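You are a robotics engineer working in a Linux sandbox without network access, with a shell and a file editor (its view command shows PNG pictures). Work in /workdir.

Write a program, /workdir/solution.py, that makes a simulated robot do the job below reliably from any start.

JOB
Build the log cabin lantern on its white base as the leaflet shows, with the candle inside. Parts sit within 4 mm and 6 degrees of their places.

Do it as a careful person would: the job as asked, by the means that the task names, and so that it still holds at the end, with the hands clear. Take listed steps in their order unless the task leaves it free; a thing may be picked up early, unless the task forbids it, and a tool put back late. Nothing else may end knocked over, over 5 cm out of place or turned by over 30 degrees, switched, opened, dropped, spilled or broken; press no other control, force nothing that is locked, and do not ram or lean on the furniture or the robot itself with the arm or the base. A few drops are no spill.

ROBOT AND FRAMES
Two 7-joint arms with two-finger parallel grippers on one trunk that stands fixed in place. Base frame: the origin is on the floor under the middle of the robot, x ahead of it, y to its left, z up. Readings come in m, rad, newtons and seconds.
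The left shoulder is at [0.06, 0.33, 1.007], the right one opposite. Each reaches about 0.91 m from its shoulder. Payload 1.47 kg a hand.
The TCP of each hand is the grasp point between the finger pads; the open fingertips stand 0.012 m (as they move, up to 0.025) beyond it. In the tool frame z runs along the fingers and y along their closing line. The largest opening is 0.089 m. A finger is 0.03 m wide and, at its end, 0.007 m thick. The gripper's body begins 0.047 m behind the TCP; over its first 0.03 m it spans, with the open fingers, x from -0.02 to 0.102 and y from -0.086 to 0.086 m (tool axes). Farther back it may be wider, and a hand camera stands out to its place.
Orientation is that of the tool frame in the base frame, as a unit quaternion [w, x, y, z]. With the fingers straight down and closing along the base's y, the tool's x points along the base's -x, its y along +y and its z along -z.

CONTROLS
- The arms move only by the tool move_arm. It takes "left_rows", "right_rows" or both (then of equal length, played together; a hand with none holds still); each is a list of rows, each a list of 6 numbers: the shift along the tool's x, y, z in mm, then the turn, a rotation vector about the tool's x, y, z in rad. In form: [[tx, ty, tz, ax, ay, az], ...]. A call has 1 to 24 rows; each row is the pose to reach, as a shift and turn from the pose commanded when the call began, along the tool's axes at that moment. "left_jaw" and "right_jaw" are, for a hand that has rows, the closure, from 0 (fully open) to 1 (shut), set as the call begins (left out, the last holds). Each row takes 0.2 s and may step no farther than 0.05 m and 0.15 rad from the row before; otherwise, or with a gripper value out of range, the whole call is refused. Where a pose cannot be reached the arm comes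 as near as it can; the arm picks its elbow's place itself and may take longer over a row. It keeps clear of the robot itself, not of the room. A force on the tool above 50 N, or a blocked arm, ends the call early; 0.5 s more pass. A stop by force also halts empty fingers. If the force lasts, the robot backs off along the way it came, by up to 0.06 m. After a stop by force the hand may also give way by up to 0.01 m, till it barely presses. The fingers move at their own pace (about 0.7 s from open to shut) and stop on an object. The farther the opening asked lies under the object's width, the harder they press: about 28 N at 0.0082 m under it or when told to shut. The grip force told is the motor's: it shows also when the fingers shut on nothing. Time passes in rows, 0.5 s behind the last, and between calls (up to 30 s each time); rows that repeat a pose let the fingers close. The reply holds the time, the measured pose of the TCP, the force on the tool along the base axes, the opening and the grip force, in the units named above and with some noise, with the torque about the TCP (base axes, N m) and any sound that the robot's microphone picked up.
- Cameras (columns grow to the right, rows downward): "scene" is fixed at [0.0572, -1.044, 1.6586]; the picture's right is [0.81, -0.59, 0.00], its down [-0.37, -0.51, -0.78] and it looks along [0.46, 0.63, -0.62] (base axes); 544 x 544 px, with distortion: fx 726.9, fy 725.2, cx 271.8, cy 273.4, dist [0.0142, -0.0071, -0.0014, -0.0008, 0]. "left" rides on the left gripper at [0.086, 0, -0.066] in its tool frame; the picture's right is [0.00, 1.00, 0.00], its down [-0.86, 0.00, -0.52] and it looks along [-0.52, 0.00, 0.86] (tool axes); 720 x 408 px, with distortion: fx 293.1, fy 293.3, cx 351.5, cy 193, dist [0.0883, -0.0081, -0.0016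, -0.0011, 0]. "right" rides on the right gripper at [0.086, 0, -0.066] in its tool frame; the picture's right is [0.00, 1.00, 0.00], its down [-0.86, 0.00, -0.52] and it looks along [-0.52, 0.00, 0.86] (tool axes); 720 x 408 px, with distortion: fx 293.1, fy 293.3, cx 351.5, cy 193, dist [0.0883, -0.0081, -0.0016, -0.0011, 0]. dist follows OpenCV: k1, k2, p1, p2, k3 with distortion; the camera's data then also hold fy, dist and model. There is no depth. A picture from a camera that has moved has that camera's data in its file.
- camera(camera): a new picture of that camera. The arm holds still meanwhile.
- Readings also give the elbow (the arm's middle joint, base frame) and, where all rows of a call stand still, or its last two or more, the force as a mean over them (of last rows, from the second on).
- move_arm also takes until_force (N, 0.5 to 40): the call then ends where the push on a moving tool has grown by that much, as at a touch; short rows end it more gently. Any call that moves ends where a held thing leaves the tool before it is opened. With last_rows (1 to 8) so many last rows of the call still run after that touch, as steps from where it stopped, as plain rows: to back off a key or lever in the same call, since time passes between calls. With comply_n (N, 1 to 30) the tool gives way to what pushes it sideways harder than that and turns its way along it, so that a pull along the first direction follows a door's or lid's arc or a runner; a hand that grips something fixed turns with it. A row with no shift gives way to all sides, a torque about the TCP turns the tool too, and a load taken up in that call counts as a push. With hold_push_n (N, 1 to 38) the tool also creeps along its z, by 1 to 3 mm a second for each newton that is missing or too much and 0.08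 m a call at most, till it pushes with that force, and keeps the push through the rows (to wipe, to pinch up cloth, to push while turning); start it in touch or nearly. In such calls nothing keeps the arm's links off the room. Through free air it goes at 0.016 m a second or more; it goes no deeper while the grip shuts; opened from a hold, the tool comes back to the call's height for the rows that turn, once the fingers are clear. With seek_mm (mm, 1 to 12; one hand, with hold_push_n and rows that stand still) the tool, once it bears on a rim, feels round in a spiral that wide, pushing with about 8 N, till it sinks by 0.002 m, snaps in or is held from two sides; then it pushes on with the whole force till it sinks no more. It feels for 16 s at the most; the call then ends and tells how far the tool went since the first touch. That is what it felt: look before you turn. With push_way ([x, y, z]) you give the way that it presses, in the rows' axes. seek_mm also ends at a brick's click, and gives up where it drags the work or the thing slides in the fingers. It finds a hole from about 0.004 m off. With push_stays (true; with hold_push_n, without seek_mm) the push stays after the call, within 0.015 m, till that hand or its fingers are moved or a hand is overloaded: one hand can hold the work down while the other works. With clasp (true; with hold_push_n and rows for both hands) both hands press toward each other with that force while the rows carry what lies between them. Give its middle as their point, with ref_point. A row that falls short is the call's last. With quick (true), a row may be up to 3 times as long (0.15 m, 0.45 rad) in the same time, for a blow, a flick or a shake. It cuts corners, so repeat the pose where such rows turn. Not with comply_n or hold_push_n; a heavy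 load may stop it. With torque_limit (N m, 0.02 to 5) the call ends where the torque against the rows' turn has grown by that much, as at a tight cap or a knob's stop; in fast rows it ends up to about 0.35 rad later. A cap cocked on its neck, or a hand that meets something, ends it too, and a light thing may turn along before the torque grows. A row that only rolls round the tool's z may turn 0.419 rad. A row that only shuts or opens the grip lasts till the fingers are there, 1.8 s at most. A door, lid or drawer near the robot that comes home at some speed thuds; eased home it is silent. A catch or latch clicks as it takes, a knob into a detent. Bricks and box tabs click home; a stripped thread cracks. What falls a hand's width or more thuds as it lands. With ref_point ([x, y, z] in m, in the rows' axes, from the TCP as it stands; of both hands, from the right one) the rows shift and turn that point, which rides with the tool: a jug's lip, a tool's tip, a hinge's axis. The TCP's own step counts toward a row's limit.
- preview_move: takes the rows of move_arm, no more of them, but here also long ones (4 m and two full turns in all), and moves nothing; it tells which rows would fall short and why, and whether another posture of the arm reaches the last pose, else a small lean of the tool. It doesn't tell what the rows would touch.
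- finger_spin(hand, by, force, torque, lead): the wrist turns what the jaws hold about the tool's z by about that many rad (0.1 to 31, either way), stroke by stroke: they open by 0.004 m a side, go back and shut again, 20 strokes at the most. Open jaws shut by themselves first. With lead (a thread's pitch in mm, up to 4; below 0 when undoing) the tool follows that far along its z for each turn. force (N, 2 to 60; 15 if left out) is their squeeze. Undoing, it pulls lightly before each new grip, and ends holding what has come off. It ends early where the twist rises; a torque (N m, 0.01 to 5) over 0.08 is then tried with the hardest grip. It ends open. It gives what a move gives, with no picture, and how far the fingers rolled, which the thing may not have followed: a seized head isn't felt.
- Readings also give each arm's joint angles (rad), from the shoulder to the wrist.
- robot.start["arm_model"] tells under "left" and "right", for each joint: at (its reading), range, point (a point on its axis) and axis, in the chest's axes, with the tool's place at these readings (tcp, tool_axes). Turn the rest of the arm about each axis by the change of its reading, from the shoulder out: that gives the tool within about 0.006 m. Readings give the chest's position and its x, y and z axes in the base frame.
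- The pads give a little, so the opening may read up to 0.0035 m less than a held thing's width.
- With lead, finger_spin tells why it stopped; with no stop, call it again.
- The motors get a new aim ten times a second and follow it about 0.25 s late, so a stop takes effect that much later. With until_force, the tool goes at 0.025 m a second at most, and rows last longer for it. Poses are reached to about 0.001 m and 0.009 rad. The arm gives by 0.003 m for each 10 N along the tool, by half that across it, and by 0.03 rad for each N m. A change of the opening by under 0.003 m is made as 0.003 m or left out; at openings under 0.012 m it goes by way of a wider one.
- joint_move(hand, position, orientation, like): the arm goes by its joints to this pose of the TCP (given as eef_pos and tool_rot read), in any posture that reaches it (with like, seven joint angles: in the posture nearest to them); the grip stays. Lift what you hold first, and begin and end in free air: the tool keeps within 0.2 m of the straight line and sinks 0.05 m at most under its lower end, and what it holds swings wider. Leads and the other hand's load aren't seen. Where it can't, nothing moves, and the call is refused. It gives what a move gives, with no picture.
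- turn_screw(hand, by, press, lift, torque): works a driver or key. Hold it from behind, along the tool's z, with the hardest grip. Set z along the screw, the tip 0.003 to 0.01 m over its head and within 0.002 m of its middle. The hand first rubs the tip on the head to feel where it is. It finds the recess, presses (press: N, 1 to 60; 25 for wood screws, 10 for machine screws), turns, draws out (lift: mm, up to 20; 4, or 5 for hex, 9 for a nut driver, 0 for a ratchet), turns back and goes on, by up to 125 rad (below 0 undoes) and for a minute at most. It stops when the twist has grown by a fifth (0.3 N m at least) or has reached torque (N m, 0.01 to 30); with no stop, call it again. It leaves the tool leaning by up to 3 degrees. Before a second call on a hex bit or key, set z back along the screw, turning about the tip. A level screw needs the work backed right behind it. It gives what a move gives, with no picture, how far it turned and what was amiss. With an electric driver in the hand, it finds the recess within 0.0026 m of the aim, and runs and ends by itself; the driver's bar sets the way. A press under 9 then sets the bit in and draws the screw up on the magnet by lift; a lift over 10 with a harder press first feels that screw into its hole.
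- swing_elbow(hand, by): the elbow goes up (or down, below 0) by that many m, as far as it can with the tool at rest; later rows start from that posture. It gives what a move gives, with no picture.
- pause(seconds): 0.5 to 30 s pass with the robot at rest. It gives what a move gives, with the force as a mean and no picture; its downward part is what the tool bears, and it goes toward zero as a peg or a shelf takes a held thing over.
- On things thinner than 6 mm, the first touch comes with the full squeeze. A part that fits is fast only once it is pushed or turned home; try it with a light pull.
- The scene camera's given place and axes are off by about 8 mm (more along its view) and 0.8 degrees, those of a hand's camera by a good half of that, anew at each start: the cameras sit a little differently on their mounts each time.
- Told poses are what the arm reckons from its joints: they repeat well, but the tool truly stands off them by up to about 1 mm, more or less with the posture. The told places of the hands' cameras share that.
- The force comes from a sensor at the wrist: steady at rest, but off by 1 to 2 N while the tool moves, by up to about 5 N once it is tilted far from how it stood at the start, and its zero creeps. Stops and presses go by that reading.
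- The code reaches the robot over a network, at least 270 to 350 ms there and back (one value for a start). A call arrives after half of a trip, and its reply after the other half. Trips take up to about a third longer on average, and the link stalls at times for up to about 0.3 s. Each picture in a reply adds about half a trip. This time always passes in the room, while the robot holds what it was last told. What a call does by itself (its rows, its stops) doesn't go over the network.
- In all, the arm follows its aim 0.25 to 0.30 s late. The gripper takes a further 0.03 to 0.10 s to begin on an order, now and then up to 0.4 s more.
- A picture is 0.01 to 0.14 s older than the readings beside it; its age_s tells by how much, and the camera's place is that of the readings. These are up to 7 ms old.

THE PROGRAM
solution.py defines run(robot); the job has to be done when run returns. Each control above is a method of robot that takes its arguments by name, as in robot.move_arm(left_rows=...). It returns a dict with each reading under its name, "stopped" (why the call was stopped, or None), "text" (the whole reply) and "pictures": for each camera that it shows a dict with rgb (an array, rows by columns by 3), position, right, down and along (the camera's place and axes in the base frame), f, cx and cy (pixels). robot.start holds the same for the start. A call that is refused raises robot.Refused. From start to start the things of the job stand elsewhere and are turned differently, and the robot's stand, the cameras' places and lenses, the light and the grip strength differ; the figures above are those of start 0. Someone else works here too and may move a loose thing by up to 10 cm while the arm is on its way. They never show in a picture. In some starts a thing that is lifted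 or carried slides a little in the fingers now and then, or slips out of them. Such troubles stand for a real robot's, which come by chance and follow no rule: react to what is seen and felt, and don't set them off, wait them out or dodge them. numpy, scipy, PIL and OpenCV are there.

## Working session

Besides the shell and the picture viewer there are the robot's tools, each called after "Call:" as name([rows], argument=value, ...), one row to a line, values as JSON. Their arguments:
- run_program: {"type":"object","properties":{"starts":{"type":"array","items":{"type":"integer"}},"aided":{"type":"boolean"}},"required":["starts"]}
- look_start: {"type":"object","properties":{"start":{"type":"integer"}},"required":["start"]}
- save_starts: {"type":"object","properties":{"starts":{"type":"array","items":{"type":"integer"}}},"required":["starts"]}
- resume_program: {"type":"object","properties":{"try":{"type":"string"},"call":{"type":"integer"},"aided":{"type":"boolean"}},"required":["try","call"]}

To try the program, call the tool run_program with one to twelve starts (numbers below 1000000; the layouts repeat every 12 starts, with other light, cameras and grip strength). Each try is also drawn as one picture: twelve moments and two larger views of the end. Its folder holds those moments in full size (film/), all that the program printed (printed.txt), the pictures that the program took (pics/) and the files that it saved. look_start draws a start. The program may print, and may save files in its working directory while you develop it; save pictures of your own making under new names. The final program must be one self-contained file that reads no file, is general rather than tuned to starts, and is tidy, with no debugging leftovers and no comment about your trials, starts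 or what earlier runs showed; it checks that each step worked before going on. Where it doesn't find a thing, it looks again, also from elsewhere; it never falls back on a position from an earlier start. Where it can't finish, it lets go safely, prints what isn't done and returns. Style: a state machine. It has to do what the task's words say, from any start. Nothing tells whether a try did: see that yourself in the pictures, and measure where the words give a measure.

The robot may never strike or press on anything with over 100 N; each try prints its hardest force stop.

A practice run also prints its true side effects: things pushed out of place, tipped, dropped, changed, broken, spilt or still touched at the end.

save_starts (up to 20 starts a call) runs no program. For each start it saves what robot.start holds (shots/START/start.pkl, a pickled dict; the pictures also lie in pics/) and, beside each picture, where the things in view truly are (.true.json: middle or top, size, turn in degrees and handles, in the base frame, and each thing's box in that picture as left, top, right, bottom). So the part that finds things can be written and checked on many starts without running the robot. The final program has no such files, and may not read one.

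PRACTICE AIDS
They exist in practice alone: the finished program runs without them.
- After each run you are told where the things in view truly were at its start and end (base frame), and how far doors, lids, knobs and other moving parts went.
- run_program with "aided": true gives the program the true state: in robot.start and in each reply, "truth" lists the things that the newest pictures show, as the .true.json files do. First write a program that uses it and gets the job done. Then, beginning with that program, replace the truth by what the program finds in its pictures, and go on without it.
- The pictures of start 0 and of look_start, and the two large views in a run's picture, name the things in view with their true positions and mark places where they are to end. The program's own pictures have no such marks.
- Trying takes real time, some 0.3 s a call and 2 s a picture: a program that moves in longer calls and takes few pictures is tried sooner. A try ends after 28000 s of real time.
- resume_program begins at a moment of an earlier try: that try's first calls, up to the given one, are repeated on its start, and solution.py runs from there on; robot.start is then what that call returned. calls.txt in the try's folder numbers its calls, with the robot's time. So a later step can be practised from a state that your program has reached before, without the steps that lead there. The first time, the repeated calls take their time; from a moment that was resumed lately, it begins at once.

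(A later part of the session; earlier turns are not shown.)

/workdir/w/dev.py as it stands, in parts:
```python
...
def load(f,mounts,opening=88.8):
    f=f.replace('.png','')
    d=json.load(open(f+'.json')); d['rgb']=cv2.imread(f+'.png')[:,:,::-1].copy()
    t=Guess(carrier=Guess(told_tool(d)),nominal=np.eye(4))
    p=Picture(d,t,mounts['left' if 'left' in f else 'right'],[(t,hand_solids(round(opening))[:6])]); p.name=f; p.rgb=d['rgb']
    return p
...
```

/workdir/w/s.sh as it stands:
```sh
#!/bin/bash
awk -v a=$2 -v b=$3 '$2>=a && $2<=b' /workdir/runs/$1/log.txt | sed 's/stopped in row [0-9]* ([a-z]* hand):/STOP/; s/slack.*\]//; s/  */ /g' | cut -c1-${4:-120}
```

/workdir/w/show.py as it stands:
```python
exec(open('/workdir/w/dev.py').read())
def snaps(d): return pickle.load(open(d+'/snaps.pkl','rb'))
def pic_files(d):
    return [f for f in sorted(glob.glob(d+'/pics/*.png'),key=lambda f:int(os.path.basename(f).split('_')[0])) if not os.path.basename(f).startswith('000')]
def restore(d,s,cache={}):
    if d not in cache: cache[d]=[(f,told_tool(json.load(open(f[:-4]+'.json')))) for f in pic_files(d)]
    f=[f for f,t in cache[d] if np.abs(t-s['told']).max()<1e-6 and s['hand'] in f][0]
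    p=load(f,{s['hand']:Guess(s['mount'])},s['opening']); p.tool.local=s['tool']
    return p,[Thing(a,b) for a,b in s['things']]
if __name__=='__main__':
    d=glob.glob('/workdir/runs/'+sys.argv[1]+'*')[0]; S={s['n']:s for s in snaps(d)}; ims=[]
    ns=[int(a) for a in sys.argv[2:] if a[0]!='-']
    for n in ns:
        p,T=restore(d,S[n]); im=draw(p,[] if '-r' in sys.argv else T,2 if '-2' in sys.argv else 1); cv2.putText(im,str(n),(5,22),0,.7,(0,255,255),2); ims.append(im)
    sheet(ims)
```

View /workdir/w/a.png

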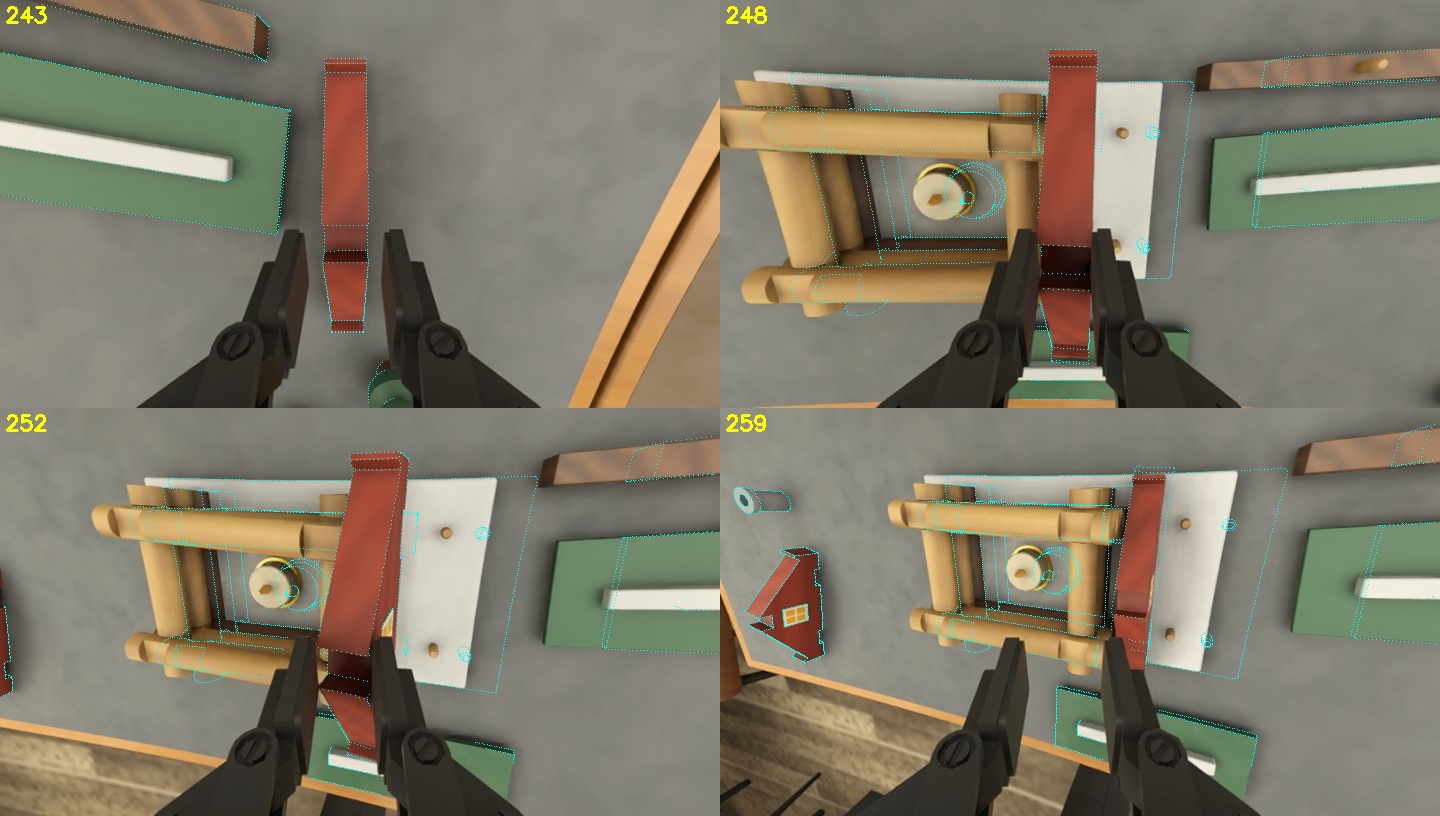

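```bash
cd /workdir && w/s.sh 017_start5 345 356 100 | grep -v join; python3 w/show.py 017_start5 266 269 350 352 2>&1 | tail -3; python3 - <<'E'
import pickle
print(sorted({s['n'] for s in pickle.load(open('/workdir/runs/017_start5/snaps.pkl','rb')) if 260<s['n']<272 or s['n']>345}))
E
```

```text
 732 345 move l 10 [762.2 20.8 829.9] F [ 1.6 -0.2 0.6] w31.5 
 733 346 move l 1 [762.3 21.1 830. ] F [ 1.5 -0.2 0.5] w22.7 
 733 346 CARRY
 735 347 move l 6 [761.5 21.4 870.6] F [ 1.3 -0.1 0.3] w0.0 STOP the held thing left the tool; the c
 735 347 DROPPED
 735 347 SEARCH
 744 351 gather piled []
 744 351 gather upright []
 744 351 gather fallen []
 744 351 gather upright []
 744 351 gather fallen []
 744 351 gather piled []
 744 351 gather piled []
    p,T=restore(d,S[n]); im=draw(p,[] if '-r' in sys.argv else T,2 if '-2' in sys.argv else 1); cv2.putText(im,str(n),(5,22),0,.7,(0,255,255),2); ims.append(im)
                  ~^^^
KeyError: 266
[262, 265, 269, 349, 351, 353, 355, 357, 359, 362, 364, 366, 368, 371, 373, 375, 377, 380, 382, 384, 386]
```

```bash
cd /workdir && wc -l src/* dev/* && cat mk.sh && ls runs | tail -20 && cat src/a_geometry.py src/b_parts.py
```

```text
   219 src/a_geometry.py
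   137 src/b_parts.py
   130 src/c_holds.py
   118 src/d_chain.py
   243 src/e_picture.py
   279 src/f_search.py
    80 src/g_arm.py
   277 src/h_plan.py
   520 src/i_job.py
    84 dev/hooks.py
    12 dev/x1.py
  2099 total
#!/bin/bash
cd /workdir; if [ "$1" = final ]; then cat src/*.py > solution.py; else cat src/*.py dev/hooks.py $1 > solution.py; fi; python3 -c "import ast;ast.parse(open('solution.py').read())"
010_start17
010_start18
010_start19
010_start20
010_start21
010_start22
010_start23
011_start0
012_start0
013_start1
013_start2
013_start3
013_start4
014_start1
015_start1
016_start3
017_start5
017_start6
017_start7
017_start8
import itertools
from dataclasses import dataclass
from functools import cached_property, lru_cache

import cv2
import numpy as np
from scipy import ndimage
from scipy.spatial import ConvexHull
from scipy.spatial.transform import Rotation

# --------------------------------------------------------------------------------------
# Poses (4 x 4 matrices; all lengths in this program are in mm)
# --------------------------------------------------------------------------------------

EX, EY, EZ = np.eye(3)


def unit(v):
    return v / np.maximum(np.linalg.norm(v, axis=-1, keepdims=True), 1e-12)


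def pose(position=(0, 0, 0), rotation=None):
    result = np.eye(4)
    result[:3, 3] = position
    if rotation is not None:
        result[:3, :3] = rotation
    return result


def turn(axis, degrees):
    return pose(rotation=cv2.Rodrigues(np.radians(degrees) * np.asarray(axis, float))[0])


def inverse(t):
    return pose(-t[:3, :3].T @ t[:3, 3], t[:3, :3].T)


def apply(t, points):
    return points @ t[:3, :3].T + t[:3, 3]


def to_twist(t):
    """A pose as its shift (mm) and its rotation vector (rad)."""
    return np.r_[t[:3, 3], Rotation.from_matrix(t[:3, :3]).as_rotvec()]


def from_twist(twist):
    return pose(twist[:3], cv2.Rodrigues(np.array(twist[3:], float))[0])


def from_twists(twists):
    result = np.tile(np.eye(4), (len(twists), 1, 1))
    result[:, :3, :3], result[:, :3, 3] = Rotation.from_rotvec(twists[:, 3:]).as_matrix(), twists[:, :3]
    return result


def spread(shift, degrees):
    """Sizes of a twist's six parts, from mm and degrees (one number or three of each)."""
    return np.r_[np.broadcast_to(shift, 3), np.radians(np.broadcast_to(degrees, 3))]


def between(a, b, share):
    return a @ from_twist(share * to_twist(inverse(a) @ b))


def apart(a, b):
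    """Distance (mm) and angle (degrees) between two poses."""
    cosine = (np.sum(a[:3, :3] * b[:3, :3]) - 1) / 2
    return np.linalg.norm(a[:3, 3] - b[:3, 3]), np.degrees(np.arccos(np.clip(cosine, -1, 1)))


def shifted(t, by):
    return pose(by) @ t


def heading(t):
    return np.degrees(np.arctan2(t[1, 0], t[0, 0]))


# --------------------------------------------------------------------------------------
# Shapes: unions of convex solids, with the edges that a camera can see on them
# --------------------------------------------------------------------------------------

MAT, WHITE, PALE, DARK, RED, GREEN, CREAM, GREY, BLACK = range(9)


class Solid:
    """The convex hull of some points, in one colour."""

    def __init__(self, points, colour):
        points = np.asarray(points, float)
        hull = ConvexHull(points)
        _, first, face = np.unique(np.round(hull.equations, 4) + 0.0, axis=0,
                                   return_index=True, return_inverse=True)
        face = face.ravel()
        self.colour = colour
        self.corners = points[hull.vertices]
        self.normals, self.offsets = hull.equations[first, :3], hull.equations[first, 3]
        self.middle = (self.corners.min(0) + self.corners.max(0)) / 2
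        self.radius = np.linalg.norm(self.corners - self.middle, axis=1).max()
        self._points, self._hull, self._face = points, hull, face

    def edges(self):
        """Each edge's two ends and the normals of the two faces that meet there."""
        hull, face = self._hull, self._face
        return [(*self._points[np.delete(hull.simplices[i], k)], *self.normals[face[[i, j]]])
                for i, beside in enumerate(hull.neighbors) for k, j in enumerate(beside)
                if j > i and face[i] != face[j]]

    def scatter(self, area, chance):
        """Points all over the surface, one for each such area, beside their normals."""
        a, b, c = self._points[self._hull.simplices].transpose(1, 0, 2)
        sizes = np.linalg.norm(np.cross(b - a, c - a), axis=1) / 2
        i = np.searchsorted(np.cumsum(sizes), np.arange(area / 2, sizes.sum(), area))
        u, v = np.sort(chance.random((2, len(i), 1)), axis=0)
        return np.c_[u * a[i] + (v - u) * b[i] + (1 - v) * c[i], self.normals[self._face[i]]]

    def distance(self, points):
        """Signed distance of points from the solid (a little short beside its edges)."""
        return (points @ self.normals.T + self.offsets).max(-1)

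    def entry(self, eye, rays, skin=0.0):
        """Where each ray from the eye enters the solid, in ray lengths (inf where it misses)."""
        rate = rays @ self.normals.T
        rate[np.abs(rate) < 1e-9] = 1e-9
        cut = -(self.normals @ eye + self.offsets - skin) / rate
        near = np.where(rate < 0, cut, -np.inf).max(1)
        far = np.where(rate > 0, cut, np.inf).min(1)
        return np.where((near < far) & (far > 0), near, np.inf)


class Shape:
    """Solids, and marks (closed lines on a face, each with that face's normal).
    Of a rounded shape only the contour shows.

    Its edge points and skin points are shuffled, so the first few of them are a fair sample.
    """

    SPACING = 2.0
    SHARP = np.cos(np.radians(35))

    def __init__(self, solids, marks=(), rounded=False):
        self.solids = solids
        self.corners = np.vstack([s.corners for s in solids])
        self.middle = (self.corners.min(0) + self.corners.max(0)) / 2
        self.radius = np.linalg.norm(self.corners - self.middle, axis=1).max()
        rows = [self._true_edges(solid) for solid in solids]
        for line, normal in marks:
            samples = self._sample([(a, b, normal, normal) for a, b in zip(line, np.roll(line, 1, 0))])
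            rows.append(np.c_[samples, np.ones(len(samples)), np.full(len(samples), BLACK)])
        chance = np.random.default_rng(0)
        rows = chance.permutation(np.vstack(rows))
        self.points, self.tangents, self.left, self.right = np.split(rows[:, :12], 4, axis=1)
        self.sharp, self.edge_colours = (rows[:, 12] > 0) & (not rounded), rows[:, 13].astype(int)
        rows = []
        for solid in solids:
            skin = solid.scatter(max(3, self.radius / 10), chance)
            bare = self.distance(skin[:, :3] + 0.3 * skin[:, 3:]) > 0.1
            rows.append(np.c_[skin, np.full(len(skin), solid.colour)][bare])
        rows = chance.permutation(np.vstack(rows))
        self.skin, self.facing, self.colours = rows[:, :3], rows[:, 3:6], rows[:, 6].astype(int)
        self.colour = np.bincount(self.colours[self.colours != MAT]).argmax()
        self.cloud = np.vstack([self.corners, self.points[self.sharp][::2], self.skin[::2]])

    def _sample(self, edges):
        rows = []
        for a, b, left, right in edges:
            count = max(1, round(np.linalg.norm(b - a) / self.SPACING))
            points = a + np.outer((np.arange(count) + 0.5) / count, b - a)
            rows.append(np.c_[points, np.tile(np.r_[unit(b - a), left, right], (count, 1))])
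        return np.vstack(rows)

    def _true_edges(self, solid):
        """The solid's edges, less those that a neighbour buries or continues flush."""
        rows = self._sample(solid.edges())
        points, left, right = rows[:, :3], rows[:, 6:9], rows[:, 9:12]
        sharp = np.sum(left * right, 1) < self.SHARP
        others = [s for s in self.solids if s is not solid]
        kin = [s for s in others if s.colour == solid.colour]

        def filled(way, among):
            probes = points + 0.25 * unit(way)
            return np.any([s.distance(probes) < 0 for s in among] + [np.zeros(len(points), bool)], axis=0)

        outside = filled(left + right, others)
        flush = (filled(left - 0.4 * right, kin) | filled(right - 0.4 * left, kin)) & ~outside
        buried = filled(left - right, others) & filled(right - left, others) & outside
        keep = np.where(sharp, ~flush & ~buried, ~outside)
        return np.c_[rows, sharp, np.full(len(rows), solid.colour)][keep]

    def distance(self, points):
        return np.min([s.distance(points) for s in self.solids], axis=0)


def box(x, y, z):
    return np.array(list(itertools.product(x, y, z)), float)


def rounded_box(x, y, z, radius):
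    angles = np.radians([0, 30, 60, 90])
    ball = radius * np.array([(np.cos(a) * np.cos(b), np.sin(a) * np.cos(b), np.sin(b))
                              for a in angles for b in angles[:3]] + [(0, 0, 1)])
    signs = box(*[(-1, 1)] * 3)
    return np.vstack([corner + sign * (ball - radius) for corner, sign in zip(box(x, y, z), signs)])


def circle(radius, z, at=(0, 0), sides=32):
    a = np.arange(sides) * 2 * np.pi / sides
    return np.c_[at[0] + radius * np.cos(a), at[1] + radius * np.sin(a), np.full(sides, z)]


def turned(profile, at=(0, 0), sides=32):
    """Points of a round body from its (radius, z) profile."""
    return np.vstack([circle(radius, z, at, sides) for radius, z in profile])


def prism(profile, half):
    """Points of a slab with this (x, z) profile."""
    return np.array([(x, y, z) for x, z in profile for y in (-half, half)], float)


# --------------------------------------------------------------------------------------
# The kit. A part's frame lies at the middle of its underside, x along its length, z up
# --------------------------------------------------------------------------------------

COURSE = 10.8
LOG_RADIUS = 11.4
CABIN = pose((-25, 0, 16))


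def log_solids(length, notches, colour, place, low=-COURSE, high=COURSE):
    cuts = [-length / 2, *(n + side * 12.15 for n in (-notches, notches) for side in (-1, 1)), length / 2]
    solids = []
    for i, ends in enumerate(zip(cuts, cuts[1:])):
        bottom, top = (max(low, -COURSE / 2), COURSE / 2) if i % 2 else (low, high)
        angles = np.linspace(*np.arcsin(np.array([bottom, top]) / LOG_RADIUS), int((top - bottom) / 1.6) + 2)
        points = [(x, side * LOG_RADIUS * np.cos(a), LOG_RADIUS * np.sin(a))
                  for x in ends for side in (-1, 1) for a in angles]
        solids.append(Solid(apply(place, np.array(points)), colour))
    return solids


def peg(at, z):
    return Solid(turned([(4, z), (4, z + 12), (2.5, z + 14)], at, 16), PALE)


def base_shape():
    solids = [Solid(rounded_box((-145, 145), (-84.8, 84.8), (0, 16), 3), WHITE),
              Solid(apply(CABIN, turned([(23.1, 0), (23.1, 4.8)])), WHITE)]
    for side in (-1, 1):
        solids += log_solids(150, 50, DARK, CABIN @ pose((70 * side, 0, 0)) @ turn(EZ, 90), 0, 10.5)
        solids.append(peg((115, 48 * side), 16))
    return Shape(solids, [(apply(CABIN, circle(20.6, 4.8)), EZ)])


def gable_shape():
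    profiles = [[(-37.75, 0), (37.75, 0), (-37.75, 5.4), (37.75, 5.4)],
                [(-9.6, 5.4), (9.6, 5.4), (-9.6, 54.6), (9.6, 54.6)]]
    for half in ([(62.25, 0), (86, 0), (62.25, 5.4), (86, 5.4)],
                 [(9.6, 5.4), (80, 5.4), (80, 20.5), (9.6, 66.3)],
                 [(80, 5.4), (86, 5.4), (86, 24.8), (83.3, 26.4), (80, 20.5)]):
        profiles += [half, [(-x, z) for x, z in half]]
    window = np.array([(-13.1, 0, 17.3), (13.1, 0, 17.3), (13.1, 0, 43.5), (-13.1, 0, 43.5)])
    return Shape([Solid(prism(profile, 11.1), RED) for profile in profiles],
                 [(window + 11.1 * side * EY, side * EY) for side in (-1, 1)])


def ridge_shape():
    blocks = [box((-97.8, 97.8), (-9, 9), (3.2, 25.3))]
    blocks += [box(x, (-9, 9), (0, 3.2)) for x in ((-97.8, -82.5), (-57.5, 57.5), (82.5, 97.8))]
    return Shape([Solid(block, DARK) for block in blocks] + [peg((0, 0), 25.3)])


def board_shape():
    cleat = prism([(46, 0), (56.5, 0), (57.5, 7.1), (46, 7.1)], 22)
    return Shape([Solid(box((-99.9, 99.9), (-40.2, 40.2), (7.1, 12.7)), GREEN),
                  Solid(rounded_box((-69.8, 69.8), (-7, 7), (10.7, 23), 1.5), WHITE),
                  Solid(cleat, PALE), Solid(cleat * [-1, 1, 1], PALE)])


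def tree_shape():
    tiers = ([(21, 16), (21, 25), (14, 32)], [(14, 32), (17, 36), (17, 45), (11, 53)],
             [(11, 53), (13, 56), (13, 63), (1.2, 82)])
    trunk = Solid(turned([(13, 0), (13, 16)]), DARK)
    return Shape([trunk] + [Solid(turned(tier), GREEN) for tier in tiers], rounded=True)


def leaflet_shape():
    sheet = apply(turn(EY, 30), box((0, 3), (-210, 210), (0, 297)))
    return Shape([Solid(sheet, CREAM), Solid(box((5, 150), (-210, 210), (0, 3)), CREAM)])


@lru_cache(maxsize=None)
def shape_of(kind):
    axis = pose((0, 0, COURSE))
    return {
        "base": base_shape, "gable": gable_shape, "ridge": ridge_shape, "board": board_shape,
        "tree": tree_shape, "leaflet": leaflet_shape,
        "fingers": lambda: Shape(hand_solids(WIDEST)[:4]), "hand": lambda: Shape(hand_solids(WIDEST)),
        "dark log": lambda: Shape(log_solids(189.8, 70, DARK, axis)),
        "pale log": lambda: Shape(log_solids(189.8, 70, PALE, axis)),
        "short log": lambda: Shape(log_solids(149.8, 50, PALE, axis)),
        "candle": lambda: Shape([Solid(turned([(19, 0), (19, 18)]), CREAM),
                                 Solid(turned([(2, 18), (4.5, 24), (1, 36)], sides=12), PALE)]),
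        "chimney": lambda: Shape([Solid(turned([(12, 0), (12, 30)]), MAT),
                                  Solid(turned([(14.3, 30), (14.3, 36)]), GREY)], [(circle(7, 36), EZ)]),
    }[kind]()


@lru_cache(maxsize=None)
def rests_of(kind):
    """The ways in which a part can lie on a level top, as poses over that top."""
    shape = shape_of(kind)
    hull, centre = Solid(shape.corners, MAT), shape.skin.mean(0)
    heights = -(hull.normals @ centre + hull.offsets)
    steady = hull.distance(centre + heights[:, None] * hull.normals) < 0.05
    return np.array([pose(height * EZ, Rotation.align_vectors([-EZ], [normal])[0].as_matrix()) @ pose(-centre)
                     for normal, height in zip(hull.normals[steady], heights[steady])])


class Guess:
    """A pose that pictures can improve, kept relative to whatever carries it.

    With `nominal`, each fit draws it toward that value instead of toward its last one.
    """

    def __init__(self, local=np.eye(4), carrier=None, nominal=None):
        self.local, self.carrier, self.nominal = local, carrier, nominal

    @property
    def pose(self):
        return self.local if self.carrier is None else self.carrier.pose @ self.local

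    @property
    def lineage(self):
        return [self] + (self.carrier.lineage if self.carrier else [])

    def put(self, place):
        self.local = place if self.carrier is None else inverse(self.carrier.pose) @ place

    def ride(self, carrier):
        place, self.carrier, self.nominal = self.pose, carrier, None
        self.put(place)

    def anchor(self):
        self.nominal = self.local


class Thing(Guess):
    def __init__(self, kind, place):
        super().__init__(place)
        self.kind, self.shape = kind, shape_of(kind)

    @property
    def middle(self):
        return apply(self.pose, self.shape.middle)
```

```bash
cd /workdir && cat src/c_holds.py src/d_chain.py src/e_picture.py
```

```text
# --------------------------------------------------------------------------------------
# The leaflet's steps, and the ways to hold each part
# --------------------------------------------------------------------------------------


@dataclass(eq=False)
class Seat:
    """A part's place on the base. `on` are the seats that bear it, `part` is what sits there."""

    kind: str
    local: np.ndarray
    on: list
    part: Thing = None


def leaflet_steps():
    def walls(kind, course, on):
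        across = turn(EZ, 90) @ pose(70 * EY) if course % 2 else pose(50 * EY)
        return [Seat(kind, CABIN @ turn(EZ, yaw) @ pose(course * COURSE * EZ) @ across, on) for yaw in (0, 180)]

    steps, below = [[Seat("candle", CABIN, [])]], []
    for number, name in enumerate(["dark log", "short log", "pale log", "short log", "pale log", "gable"]):
        below = walls(name, number, below)
        steps.append(below)
    ridge = [Seat("ridge", CABIN @ pose(105.4 * EZ), below)]
    slope = pose((0, -80, 74.5)) @ turn(EX, 33.05) @ pose((0, 41.6, -7.1))
    boards = [Seat("board", CABIN @ turn(EZ, yaw) @ slope, below) for yaw in (0, 180)]
    trees = [Seat("tree", CABIN @ pose((140, y, 0)), []) for y in (-48, 48)]
    return steps + [ridge, boards, trees + [Seat("chimney", CABIN @ pose(130.7 * EZ), ridge)]]


ROUND = ("candle", "tree", "chimney")


@lru_cache(maxsize=None)
def symmetries_of(kind):
    """The turns that leave a part looking the same."""
    turns = [turn(EZ, yaw) for yaw in range(0, 360, 15 if kind in ROUND else 180)]
    if kind.endswith("log"):
        turns += [t @ pose(2 * COURSE * EZ) @ turn(EX, 180) for t in turns]
    return np.array(turns)


def nearest_twin(kind, place, to):
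    """Of the poses that look like this one, the one that is turned least from another."""
    twins = place @ symmetries_of(kind)
    twin = twins[np.sum(twins[:, :3, :3] * to[:3, :3], axis=(1, 2)).argmax()]
    return twin @ turn(EZ, heading(inverse(twin) @ to)) if kind in ROUND else twin


@lru_cache(maxsize=None)
def pad_point(lean, depth, width):
    """Where a contact lies on the pad (tool frame) when the leaning pad reaches that deep past it."""
    tip = fingertip(width)
    points = box(np.linspace(-15, 15, 61), [0], np.linspace(tip - 28, tip, 57))
    way = turn(EY, -lean)[:3, 2]
    short = (points @ way).max() - depth - points @ way
    point = points[np.abs(short) < np.abs(short).min() + 0.5].mean(0)
    return point + way * ((points @ way).max() - depth - point @ way)


def pinch(centre, closing, inward, width, depth, leans, cost=0.0, exact=True):
    """Holds round one pair of contacts: (tool in the part's frame, width, cost, fit for a seat)."""
    frame = pose(centre, np.c_[np.cross(closing, inward), closing, inward])
    return [(frame @ turn(EZ, flip) @ turn(EY, lean) @ pose(-pad_point(lean, depth, width)),
             width, cost + 0.5 * (lean / 45) ** 2, exact) for flip in (0, 180) for lean in leans]


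def log_holds(kind, rolled):
    """Holds of a log that lies rolled by so many degrees."""
    holds, leans, half = [], range(-60, 61, 10), 75 if kind == "short log" else 95
    for roll in range(-30, 31, 5):
        _, closing, up = turn(EX, roll - rolled)[:3, :3].T
        slant = np.radians(abs(roll))
        depth = (COURSE - 1.5 - (LOG_RADIUS + 10) * np.sin(slant)) / np.cos(slant)
        width = 2 * (COURSE if abs(closing[2]) > 0.96 else LOG_RADIUS)
        for x in range(55 - half, half - 54, 20):
            holds += pinch((x, 0, COURSE), closing, -up, width, round(depth, 1), leans,
                           (roll / 11) ** 2 + 0.3 * (x / 30) ** 2)
    if rolled % 180 == 0:
        up = turn(EX, rolled)[:3, 2]
        for x in (6.4 - half, half - 6.4):
            holds += pinch((x, 0, COURSE) + 8.5 * up, EX, -up, 12.7, 2.2, leans, 3.0, False)
    return holds


def round_holds(height, width, depth, leans, cost=0.0, exact=True):
    return [hold for yaw in range(0, 180, 15)
            for hold in pinch(height * EZ, turn(EZ, yaw)[:3, 1], -EZ, width, depth, leans, cost, exact)]


@lru_cache(maxsize=None)
def holds_of(kind, rolled=0):
    leans, all_round = range(-60, 61, 10), range(-180, 180, 15)
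    if kind.endswith("log"):
        holds = log_holds(kind, rolled)
    elif kind == "gable":
        holds = [hold for x in (-30, 0, 30)
                 for hold in pinch((x, 0, 42 - abs(x) / 3), EY, -EZ, 22.2, 14, all_round, abs(x) / 40)]
    elif kind == "ridge":
        holds = [hold for x in (-35, -18, 0, 18, 35)
                 for hold in pinch((x, 0, 15), EY, -EZ, 18, 10, leans, 0.3 * (x / 30) ** 2)]
        holds += round_holds(32, 8, 5.2, leans, 1.0, False)
    elif kind == "board":
        holds = [hold for x in (-30, 0, 30)
                 for hold in pinch((x, 0, 18), EY, -EZ, 14, 3.8, leans, 0.5 * (x / 30) ** 2)]
        holds += [hold for side in (-1, 1) for y in (-15, 0, 15)
                  for hold in pinch((92 * side, y, 9.9), EZ, -side * EX, 5.6, 7, leans, 2 + abs(y) / 30)]
    else:
        height, width, depth = {"candle": (12, 38, 5.5), "tree": (40.5, 34, 9), "chimney": (33, 28.6, 10)}[kind]
        holds = round_holds(height, width, depth, range(-120, 121, 10))
    return Holds(*map(np.array, zip(*holds)))


@dataclass
class Holds:
    tools: np.ndarray
    widths: np.ndarray
    costs: np.ndarray
    exact: np.ndarray

    def only(self, chosen):
        return Holds(self.tools[chosen], self.widths[chosen], self.costs[chosen], self.exact[chosen])


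def holds_at(kind, place):
    rolled = np.degrees(np.arctan2(place[2, 1], place[2, 2])) if kind.endswith("log") else 0
    return holds_of(kind, 5 * round(rolled / 5))


# --------------------------------------------------------------------------------------
# The robot's body: the hand's solids and the postures of an arm
# --------------------------------------------------------------------------------------

WIDEST = 88.8
CAMERA = pose((86, 0, -66)) @ turn(EY, -31.08) @ turn(EZ, 90)


def fingertip(opening):
    """How far the fingertips stand beyond the TCP; the fingers swing on links."""
    return np.sqrt(64.7 ** 2 - (opening / 2 - 5.5) ** 2) - 39.7


@lru_cache(maxsize=None)
def hand_solids(opening):
    """The hand in the tool frame; the fingers' six solids come first."""
    tip, y = fingertip(opening), opening / 2
    link = [(y + 2, tip - 38), (y + 17, tip - 43), (y + 36, tip - 57),
            (y + 52 - opening / 10, tip - 62 - opening / 5), (50, -90), (min(y + 2, 20), -52)]
    finger = [box((-15, 15), (y, y + 7), (tip - 40, tip)),
              box((-9, 9), (y + 7, y + 12.5), (tip - 42, tip - 9)),
              np.array([(x, y, z) for x in (-14, 14) for y, z in link])]
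    body = np.vstack([box((-x, x), (-y, y), [z]) for x, y, z in
                      ((22, 42, -47), (28, 53, -60), (35, 53, -120), (39, 44, -160))])
    camera = apply(CAMERA, box((-15, 15), (-15, 15), (-31, 0)))
    bracket = np.vstack([box((28, 40), (-8, 8), (-135, -112)), box((80, 90), (-8, 8), (-95, -84))])
    return [Solid(points, BLACK) for points in
            [part * [1, side, 1] for part in finger for side in (-1, 1)]
            + [body, camera, bracket, box((-57, -28), (-18, 18), (-127, -78)),
               turned([(53, -160), (48, -297)], sides=10)]]


def about_axis(axis, angles):
    return Rotation.from_rotvec(np.outer(angles, axis)).as_matrix()


class Chain:
    """An arm whose joints, at zero readings, alternate between the chest's z and y axes."""

    def __init__(self, model, chest, side):
        self.range, self.side = np.array(model["range"]), side
        self.points, self.axes, carry = [], [], chest
        for point, axis, reading in zip(1000 * np.array(model["point"]), model["axis"], model["at"]):
            self.points.append(apply(carry, point))
            self.axes.append(carry[:3, :3] @ unit(np.array(axis)))
            carry = carry @ pose(point) @ turn(axis, -np.degrees(reading)) @ pose(-point)
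        self.tool = carry @ pose(1000 * np.array(model["tcp"]), np.array(model["tool_axes"]).T)
        self.signs = np.sign(np.sum(self.axes, axis=1))
        self.shoulder = self.points[1]
        self.upper, self.fore = self.points[3] - self.shoulder, self.points[5] - self.points[3]
        self.wrist = apply(inverse(self.tool), self.points[5])
        self.length = np.linalg.norm(self.upper) + np.linalg.norm(self.fore)

    def place(self, joints):
        """The tool's pose, the elbow and the wrist at these joint angles."""
        carry, points = np.eye(4), []
        for point, axis, angle in zip(self.points, self.axes, joints):
            points.append(apply(carry, point))
            carry = carry @ pose(point) @ turn(axis, np.degrees(angle)) @ pose(-point)
        return carry @ self.tool, points[3], points[5]

    def spare(self, tools):
        """About how much farther the arm could stretch than these tool poses need."""
        way = tools[..., :3, 3] + self.wrist[2] * tools[..., :3, 2] - self.shoulder
        along = np.sum(way * tools[..., :3, 2], -1)
        across = np.sqrt(np.maximum(np.sum(way * way, -1) - along ** 2, 0))
        return self.length - np.hypot(along, across - np.hypot(*self.wrist[:2]))

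    def postures(self, tool):
        """Joint angles that reach the pose, with each one's elbow swing and spare length."""
        last = np.tile(np.radians(np.arange(-168, 168.1, 1.5)), 2)
        branch = np.repeat([-1, 1], len(last) // 2)
        hand = tool[:3, :3] @ self.tool[:3, :3].T @ about_axis(EZ, -last)
        way = tool[:3, 3] + hand @ (self.points[5] - self.tool[:3, 3]) - self.shoulder
        span, line = np.linalg.norm(way, axis=1), unit(way)
        a, b = np.linalg.norm(self.upper), np.linalg.norm(self.fore)
        bend = np.arccos(np.clip((span ** 2 - a * a - b * b) / (2 * a * b), -1, 1))
        elbow = bend + np.arctan2(*self.upper[::2]) - np.arctan2(*self.fore[::2])
        slant = np.arctan2(*self.upper[::2]) + np.arctan2(b * np.sin(bend), a + b * np.cos(bend))
        hinge = hand[:, :, 1]
        share = np.sum(hinge * line, 1)
        across = hinge - share[:, None] * line
        cosine = -share / np.tan(elbow - slant) / np.maximum(np.linalg.norm(across, axis=1), 1e-9)
        sine = branch * np.sqrt(np.maximum(1 - cosine ** 2, 0))
        inward = cosine[:, None] * unit(across) + sine[:, None] * np.cross(line, unit(across))
        upper = np.stack([inward, np.cross(line, inward), line], 2) @ about_axis(EY, -slant)
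        wrist = (upper @ about_axis(EY, elbow)).transpose(0, 2, 1) @ hand
        joints = self.signs * np.c_[
            np.arctan2(upper[:, 1, 2], upper[:, 0, 2]), np.arccos(np.clip(upper[:, 2, 2], -1, 1)),
            np.arctan2(upper[:, 2, 1], -upper[:, 2, 0]), elbow, np.arctan2(-wrist[:, 0, 1], wrist[:, 1, 1]),
            np.arctan2(-wrist[:, 2, 0], wrist[:, 2, 2]), last]
        outward = self.side * unit(np.cross(EZ, line))
        swing = np.degrees(np.arctan2(-np.sum(inward * outward, 1), -inward[:, 2] / np.hypot(*line.T[:2])))
        real = (np.abs(cosine) <= 1) & (span < self.length - 3)
        real &= np.all((joints > self.range[:, 0] + 0.1) & (joints < self.range[:, 1] - 0.1), axis=1)
        return joints[real], swing[real], (self.length - span)[real]

    def posture(self, tool, near=None, weight=0.0):
        """The easiest posture for the pose and its strain; (None, inf) where there is none.

        With `near`, the way from those joint angles counts too, by that weight.
        """
        joints, swing, spare = self.postures(tool)
        if not len(joints):
            return None, np.inf
        margin = np.minimum(joints - self.range[:, 0], self.range[:, 1] - joints)
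        strain = ((swing - 30) / 50) ** 2 + stretch(spare) + (np.maximum(0.6 - margin, 0) ** 2).sum(1) * 8
        strain += 15 * np.maximum(0.5 - joints[:, 5], 0) ** 2 + 4 * np.maximum(0.4 - joints[:, 1], 0) ** 2
        strain += np.maximum(np.abs(joints[:, 4]) - 1.8, 0) ** 2
        best = np.argmin(strain if near is None else strain + weight * np.sum((joints - near) ** 2, 1))
        return joints[best], strain[best]


def stretch(spare):
    """The strain of an arm that has so little length to spare."""
    return (np.maximum(30 - spare, 0) / 14) ** 2


# --------------------------------------------------------------------------------------
# Pictures, and fitting the parts' edges to them
# --------------------------------------------------------------------------------------

TABLE = 740.0
WORK_AREA = np.array([(500, -620), (1000, -620), (1000, 560), (500, 560)])
WIDE_REACH = 7  # pixels; farther than this, edges are sought by colour instead of by contrast


def within(points, polygon, margin=0):
    """Which points lie, seen from above, that far inside an anticlockwise convex polygon."""
    outward = unit((np.roll(polygon, -1, 0) - polygon)[:, ::-1] * [1.0, -1.0])
    return np.all(points[..., :2] @ outward.T < np.sum(polygon * outward, 1) - margin, axis=-1)


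@lru_cache(maxsize=None)
def pixel_rays(lens, height, width):
    """The rays of every second pixel, in the camera's frame, with z = 1."""
    fx, fy, cx, cy, *distortion = lens
    grid = np.mgrid[0:height:2, 0:width:2][::-1].reshape(2, -1).T.astype(float)
    flat = cv2.undistortPoints(grid[:, None], np.array([[fx, 0, cx], [0, fy, cy], [0, 0, 1]]),
                               np.array(distortion))[:, 0]
    return np.c_[flat, np.ones(len(flat))].reshape((height + 1) // 2, -1, 3)


def told_tool(data):
    """The tool's pose that goes with a hand camera's picture, as the robot reckons it."""
    u, _, v = np.linalg.svd(np.c_[data["right"], data["down"], data["along"]])
    return pose(1000 * np.array(data["position"]), u @ v) @ inverse(CAMERA)


class Picture:
    """A hand camera's picture.

    `tool` and `mount` are guesses of the hand's pose and of how the camera sits off its
    place on it; `robot` lists (guess, solids) of the robot's parts that may be in view.
    """

    def __init__(self, data, tool, mount, robot):
        self.smooth = cv2.GaussianBlur(data["rgb"].astype(np.float32), (0, 0), 0.6)
        self.size = self.smooth.shape[:2]
        self.lens = (data["f"], data.get("fy", data["f"]), data["cx"], data["cy"], *data.get("dist", [0] * 5))
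        self.tool, self.mount, self.robot = tool, mount, robot
        self.odds = None

    @cached_property
    def grain(self):
        """Edge directions as double angles, near full length where the edge is clear."""
        across, down = (cv2.Sobel(self.smooth, -1, *order, scale=1 / 8) for order in ((1, 0), (0, 1)))
        tensor = cv2.GaussianBlur(np.dstack([(across * across).sum(2), (down * down).sum(2),
                                             (across * down).sum(2)]), (0, 0), 0.9)
        xx, yy, xy = tensor.transpose(2, 0, 1)
        return np.dstack([xx - yy, 2 * xy]) / (xx + yy + 60)[..., None]

    @property
    def pose(self):
        return self.tool.pose @ self.mount.local @ CAMERA

    @property
    def rays(self):
        return pixel_rays(self.lens, *self.size)

    def project(self, points):
        """Pixels of points given in the camera's frame, and which of them are in view."""
        fx, fy, cx, cy, k1, k2, p1, p2, k3 = self.lens
        depth = np.maximum(points[..., 2], 1)
        x, y = points[..., 0] / depth, points[..., 1] / depth
        r = np.minimum(x * x + y * y, 4)
        gain = 1 + r * (k1 + r * (k2 + r * k3))
        u = fx * (x * gain + 2 * p1 * x * y + p2 * (r + 2 * x * x)) + cx
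        v = fy * (y * gain + 2 * p2 * x * y + p1 * (r + 2 * y * y)) + cy
        inside = (depth > 20) & (u > 3) & (u < self.size[1] - 4) & (v > 3) & (v < self.size[0] - 4)
        return np.stack([u, v], -1), inside

    def pixels(self, points):
        return self.project(apply(inverse(self.pose), points))

    def ground(self, height):
        """Where the rays of every second pixel meet the level plane at this height."""
        rays = self.rays @ self.pose[:3, :3].T
        return self.pose[:3, 3] + rays * (height - self.pose[2, 3]) / np.minimum(rays[..., 2:], -0.01)

    def read_colours(self, things):
        """Sets the odds (-1 to 1) of each colour at every second pixel, judged against the grey mat."""
        logs = np.log(cv2.GaussianBlur(self.smooth, (0, 0), 0.8)[::2, ::2] + 4)
        bare = (self.render(things)[1] == MAT) & (np.ptp(logs, axis=2) < 0.3) & (logs[..., 1] > 3.8)
        near, glaring = bare & within(self.ground(TABLE), WORK_AREA), logs[..., 0] > np.log(248)
        logs -= np.median(logs[near if near.sum() > 300 else bare | (bare.sum() < 300)], axis=0)
        red, blue, light = logs[..., 0] - logs[..., 1], logs[..., 2] - logs[..., 1], logs.mean(2)
        red = np.where(glaring, np.maximum(red, -0.55 * blue), red)
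        grey = np.minimum(0.11 - np.abs(red), 0.12 - np.abs(blue))
        mat = (bare & (grey > 0) & (np.abs(light) < 0.35)).astype(np.float32)
        lighter = light - cv2.GaussianBlur(light * mat, (0, 0), 14) / (cv2.GaussianBlur(mat, (0, 0), 14) + 0.01)
        brown = red + blue - 0.12 * light
        margins = {MAT: [grey, (0.25 - np.abs(lighter)) / 2],
                   WHITE: [0.15 - np.abs(red), blue + 0.1, (light - 0.3) / 3],
                   PALE: [red - 0.16, -brown, 0.55 - red],
                   DARK: [red - 0.18, brown, 0.62 - red],
                   RED: [red - 0.55, brown],
                   GREEN: [-0.09 - red],
                   CREAM: [red + 0.06, 0.2 - red, -0.06 - blue, (light + 0.35) / 3],
                   GREY: [grey, np.maximum(lighter - 0.1, -0.03) / 3, (0.65 - light) / 3],
                   BLACK: [(-0.6 - light) / 3]}
        self.odds = np.array([np.clip(np.min(margins[colour], axis=0) / 0.05, -1, 1)
                              for colour in sorted(margins)], np.float32)
        patches = ndimage.label(self.odds[[GREY, CREAM, WHITE]].max(0) > 0)[0]
        self.odds[GREY][(patches > 0) & (np.bincount(patches.ravel())[patches] > 2000)] = -0.2

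    def _solids(self, things):
        """Each solid that can hide something, with its pose in the camera's frame, a margin and its owner."""
        into = inverse(self.pose)
        for place, solids, margin, owner in ([(guess.pose, solids, 1.5, -1) for guess, solids in self.robot]
                                             + [(t.pose, t.shape.solids, -0.08, i) for i, t in enumerate(things)]):
            for solid in solids:
                yield solid, into @ place, margin, owner

    def hidden(self, points, things):
        points = apply(inverse(self.pose), points)
        lengths, ways = np.linalg.norm(points, axis=1), unit(points)
        result = np.zeros(len(points), bool)
        for solid, place, margin, _ in self._solids(things):
            middle = apply(place, solid.middle)
            near = np.flatnonzero(~result & (middle @ middle - (ways @ middle) ** 2 < (solid.radius + 3) ** 2))
            if len(near):
                entry = solid.entry(inverse(place)[:3, 3], ways[near] @ place[:3, :3], margin)
                result[near] = entry < lengths[near] - 0.3
        return result

    def render(self, things):
        """Depth, colour and owner (an index into the things) of what is known, at every second pixel."""
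        depth, colour, owner = (np.full(self.rays.shape[:2], value) for value in (np.inf, MAT, -1))
        for solid, place, margin, index in self._solids(things):
            corners = apply(place, solid.corners)
            if corners[:, 2].max() < 10:
                continue
            outline = self.project(corners)[0] / 2
            low, high = (np.clip(v, 0, 9999).astype(int) for v in (outline.min(0) - 9, outline.max(0) + 10))
            window = np.s_[low[1]:high[1], low[0]:high[0]]
            rays = self.rays[window]
            if rays.size:
                entry = solid.entry(inverse(place)[:3, 3], rays.reshape(-1, 3) @ place[:3, :3],
                                    max(margin, 0.6)).reshape(rays.shape[:2])
                nearer = entry < depth[window]
                depth[window][nearer], colour[window][nearer], owner[window][nearer] = entry[nearer], solid.colour, index
        return depth, colour, owner

    def agreement(self, things):
        """For each thing: the sum of the odds of its colours where it should show, and that area."""
        _, colour, owner = self.render(things)
        shown = (owner >= 0) & (colour != MAT)
        odds = np.take_along_axis(self.odds, colour[None], 0)[0]
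        return np.array([np.bincount(owner[shown], weights, len(things)) for weights in (odds[shown], None)])

    def outlines(self, things, others=()):
        """For each thing, the indices of its edge points that should show."""
        found = []
        for thing in things:
            shape = thing.shape
            way = apply(inverse(thing.pose), self.pose[:3, 3]) - shape.points
            left, right = np.sum(way * shape.left, 1), np.sum(way * shape.right, 1)
            index = np.flatnonzero((left * right < 0) | (shape.sharp & (left > 0) & (right > 0)))
            found.append(index[self.pixels(apply(thing.pose, shape.points[index]))[1]])
        points = np.vstack([apply(t.pose, t.shape.points[i]) for t, i in zip(things, found)])
        hidden = self.hidden(points, [*things, *(t for t in others if t not in things)])
        return [i[~h] for i, h in zip(found, np.split(hidden, np.cumsum([len(i) for i in found])))]

    def match(self, thing, index, reach):
        """Looks across each edge point for the picture's edge.

        Gives the points, how their pixels move across the edge per mm, the offsets found and weights.
        """
        place = thing.pose
        points = apply(place, thing.shape.points[index])
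        pixels = self.pixels(points)[0]
        slopes = np.stack([self.pixels(points + 0.1 * axis)[0] - pixels for axis in np.eye(3)], 2) / 0.1
        along = np.einsum("nij,nj->ni", slopes, thing.shape.tangents[index] @ place[:3, :3].T)
        length, along = np.linalg.norm(along, axis=1), unit(along)
        across = along[:, ::-1] * [1, -1]
        slopes = np.einsum("ni,nij->nj", across, slopes)
        steps = np.arange(-reach - 1, reach + 1.01, 0.5)
        line = pixels[:, None] + steps[:, None] * across[:, None]
        if reach > WIDE_REACH:
            contrast = self._colour_drops(thing, index, line, slopes)
        else:
            profile = sum(cv2.remap(self.smooth, (line + k * along[:, None]).astype(np.float32), None,
                                    cv2.INTER_CUBIC, borderMode=cv2.BORDER_REPLICATE) for k in (-1, 0, 1)) / 3
            contrast = np.linalg.norm(profile[:, 2:] - profile[:, :-2], axis=2)
        steps = steps[2:-2]
        before, here, after = contrast[:, :-2], contrast[:, 1:-1], contrast[:, 2:]
        peaks = np.where((here >= before) & (here > after), np.sqrt(here), 0) * np.exp(-1.2 * (steps / reach) ** 2)
        best = np.arange(len(index)), peaks.argmax(1)
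        bow = np.minimum(before[best] - 2 * here[best] + after[best], -1e-6)
        offsets = steps[best[1]] + 0.25 * np.clip((before[best] - after[best]) / bow, -1, 1)
        weights = np.clip((here[best] - 4) / 10, 0, 1) * (peaks[best] > 0) * np.minimum(1, length / 1.5)
        return points, slopes, offsets, weights

    def _colour_drops(self, thing, index, line, slopes):
        """Along lines across a thing's contour: how sharply its own colour ends there, going outward."""
        shape, into = thing.shape, inverse(thing.pose)
        way = apply(into, self.pose[:3, 3]) - shape.points[index]
        contour = np.sum(way * shape.left[index], 1) * np.sum(way * shape.right[index], 1) < 0
        outward = np.sign(np.sum(slopes @ into[:3, :3].T * (shape.left + shape.right)[index], 1)) * contour
        u, v = np.clip(line / 2 + 0.5, 0, np.array(self.odds.shape[:0:-1]) - 1).astype(int).transpose(2, 0, 1)
        odds = ndimage.gaussian_filter1d(self.odds[shape.edge_colours[index, None], v, u], 4, axis=1)
        return np.maximum(60 * outward[:, None] * (odds[:, :-2] - odds[:, 2:]), 0)


def leverage(frame, points, slopes):
    """How pixels move with a twist of the frame that carries the points."""
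    slopes = slopes @ frame[:3, :3]
    return np.c_[slopes, np.cross(apply(inverse(frame), points), slopes)]


def fit(pictures, things, free, reaches=(5, 3, 2, 1.5, 1.5), others=()):
    """Moves the guesses in `free`, each within about its spread, till the things' edges lie on
    the pictures' edges."""
    columns = {guess: 6 * i + np.arange(6) for i, guess in enumerate(free)}
    origins = {guess: inverse(guess.local if guess.nominal is None else guess.nominal) for guess in free}
    prior = np.concatenate(list(free.values())) ** -2.0
    for turn_number, reach in enumerate(reaches):
        if turn_number % 3 == 0:
            outlines = [picture.outlines(things, others) for picture in pictures]
        normal = np.diag(prior)
        pull = -prior * np.concatenate([to_twist(origins[guess] @ guess.local) for guess in free])
        for picture, indices in zip(pictures, outlines):
            for thing, index in zip(things, indices):
                frames = [(guess, guess.pose, 1) for guess in thing.lineage if guess is not picture.tool]
                frames += [(picture.tool, picture.tool.pose, -1)] * (picture.tool not in thing.lineage)
                frames += [(picture.mount, picture.tool.pose @ picture.mount.local, -1)]
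                frames = [entry for entry in frames if entry[0] in free]
                if len(index) < 5 or not frames:
                    continue
                points, slopes, offsets, weights = picture.match(thing, index, reach)
                weights = weights / (1 + (offsets / (0.3 * reach)) ** 2)
                rows = np.hstack([sign * leverage(frame, points, slopes) for _, frame, sign in frames])
                used = np.concatenate([columns[guess] for guess, _, _ in frames])
                normal[np.ix_(used, used)] += rows.T @ (rows * weights[:, None])
                pull[used] += rows.T @ (weights * offsets)
        step = np.linalg.solve(normal, pull)
        for guess in free:
            guess.local = guess.local @ from_twist(step[columns[guess]])
```

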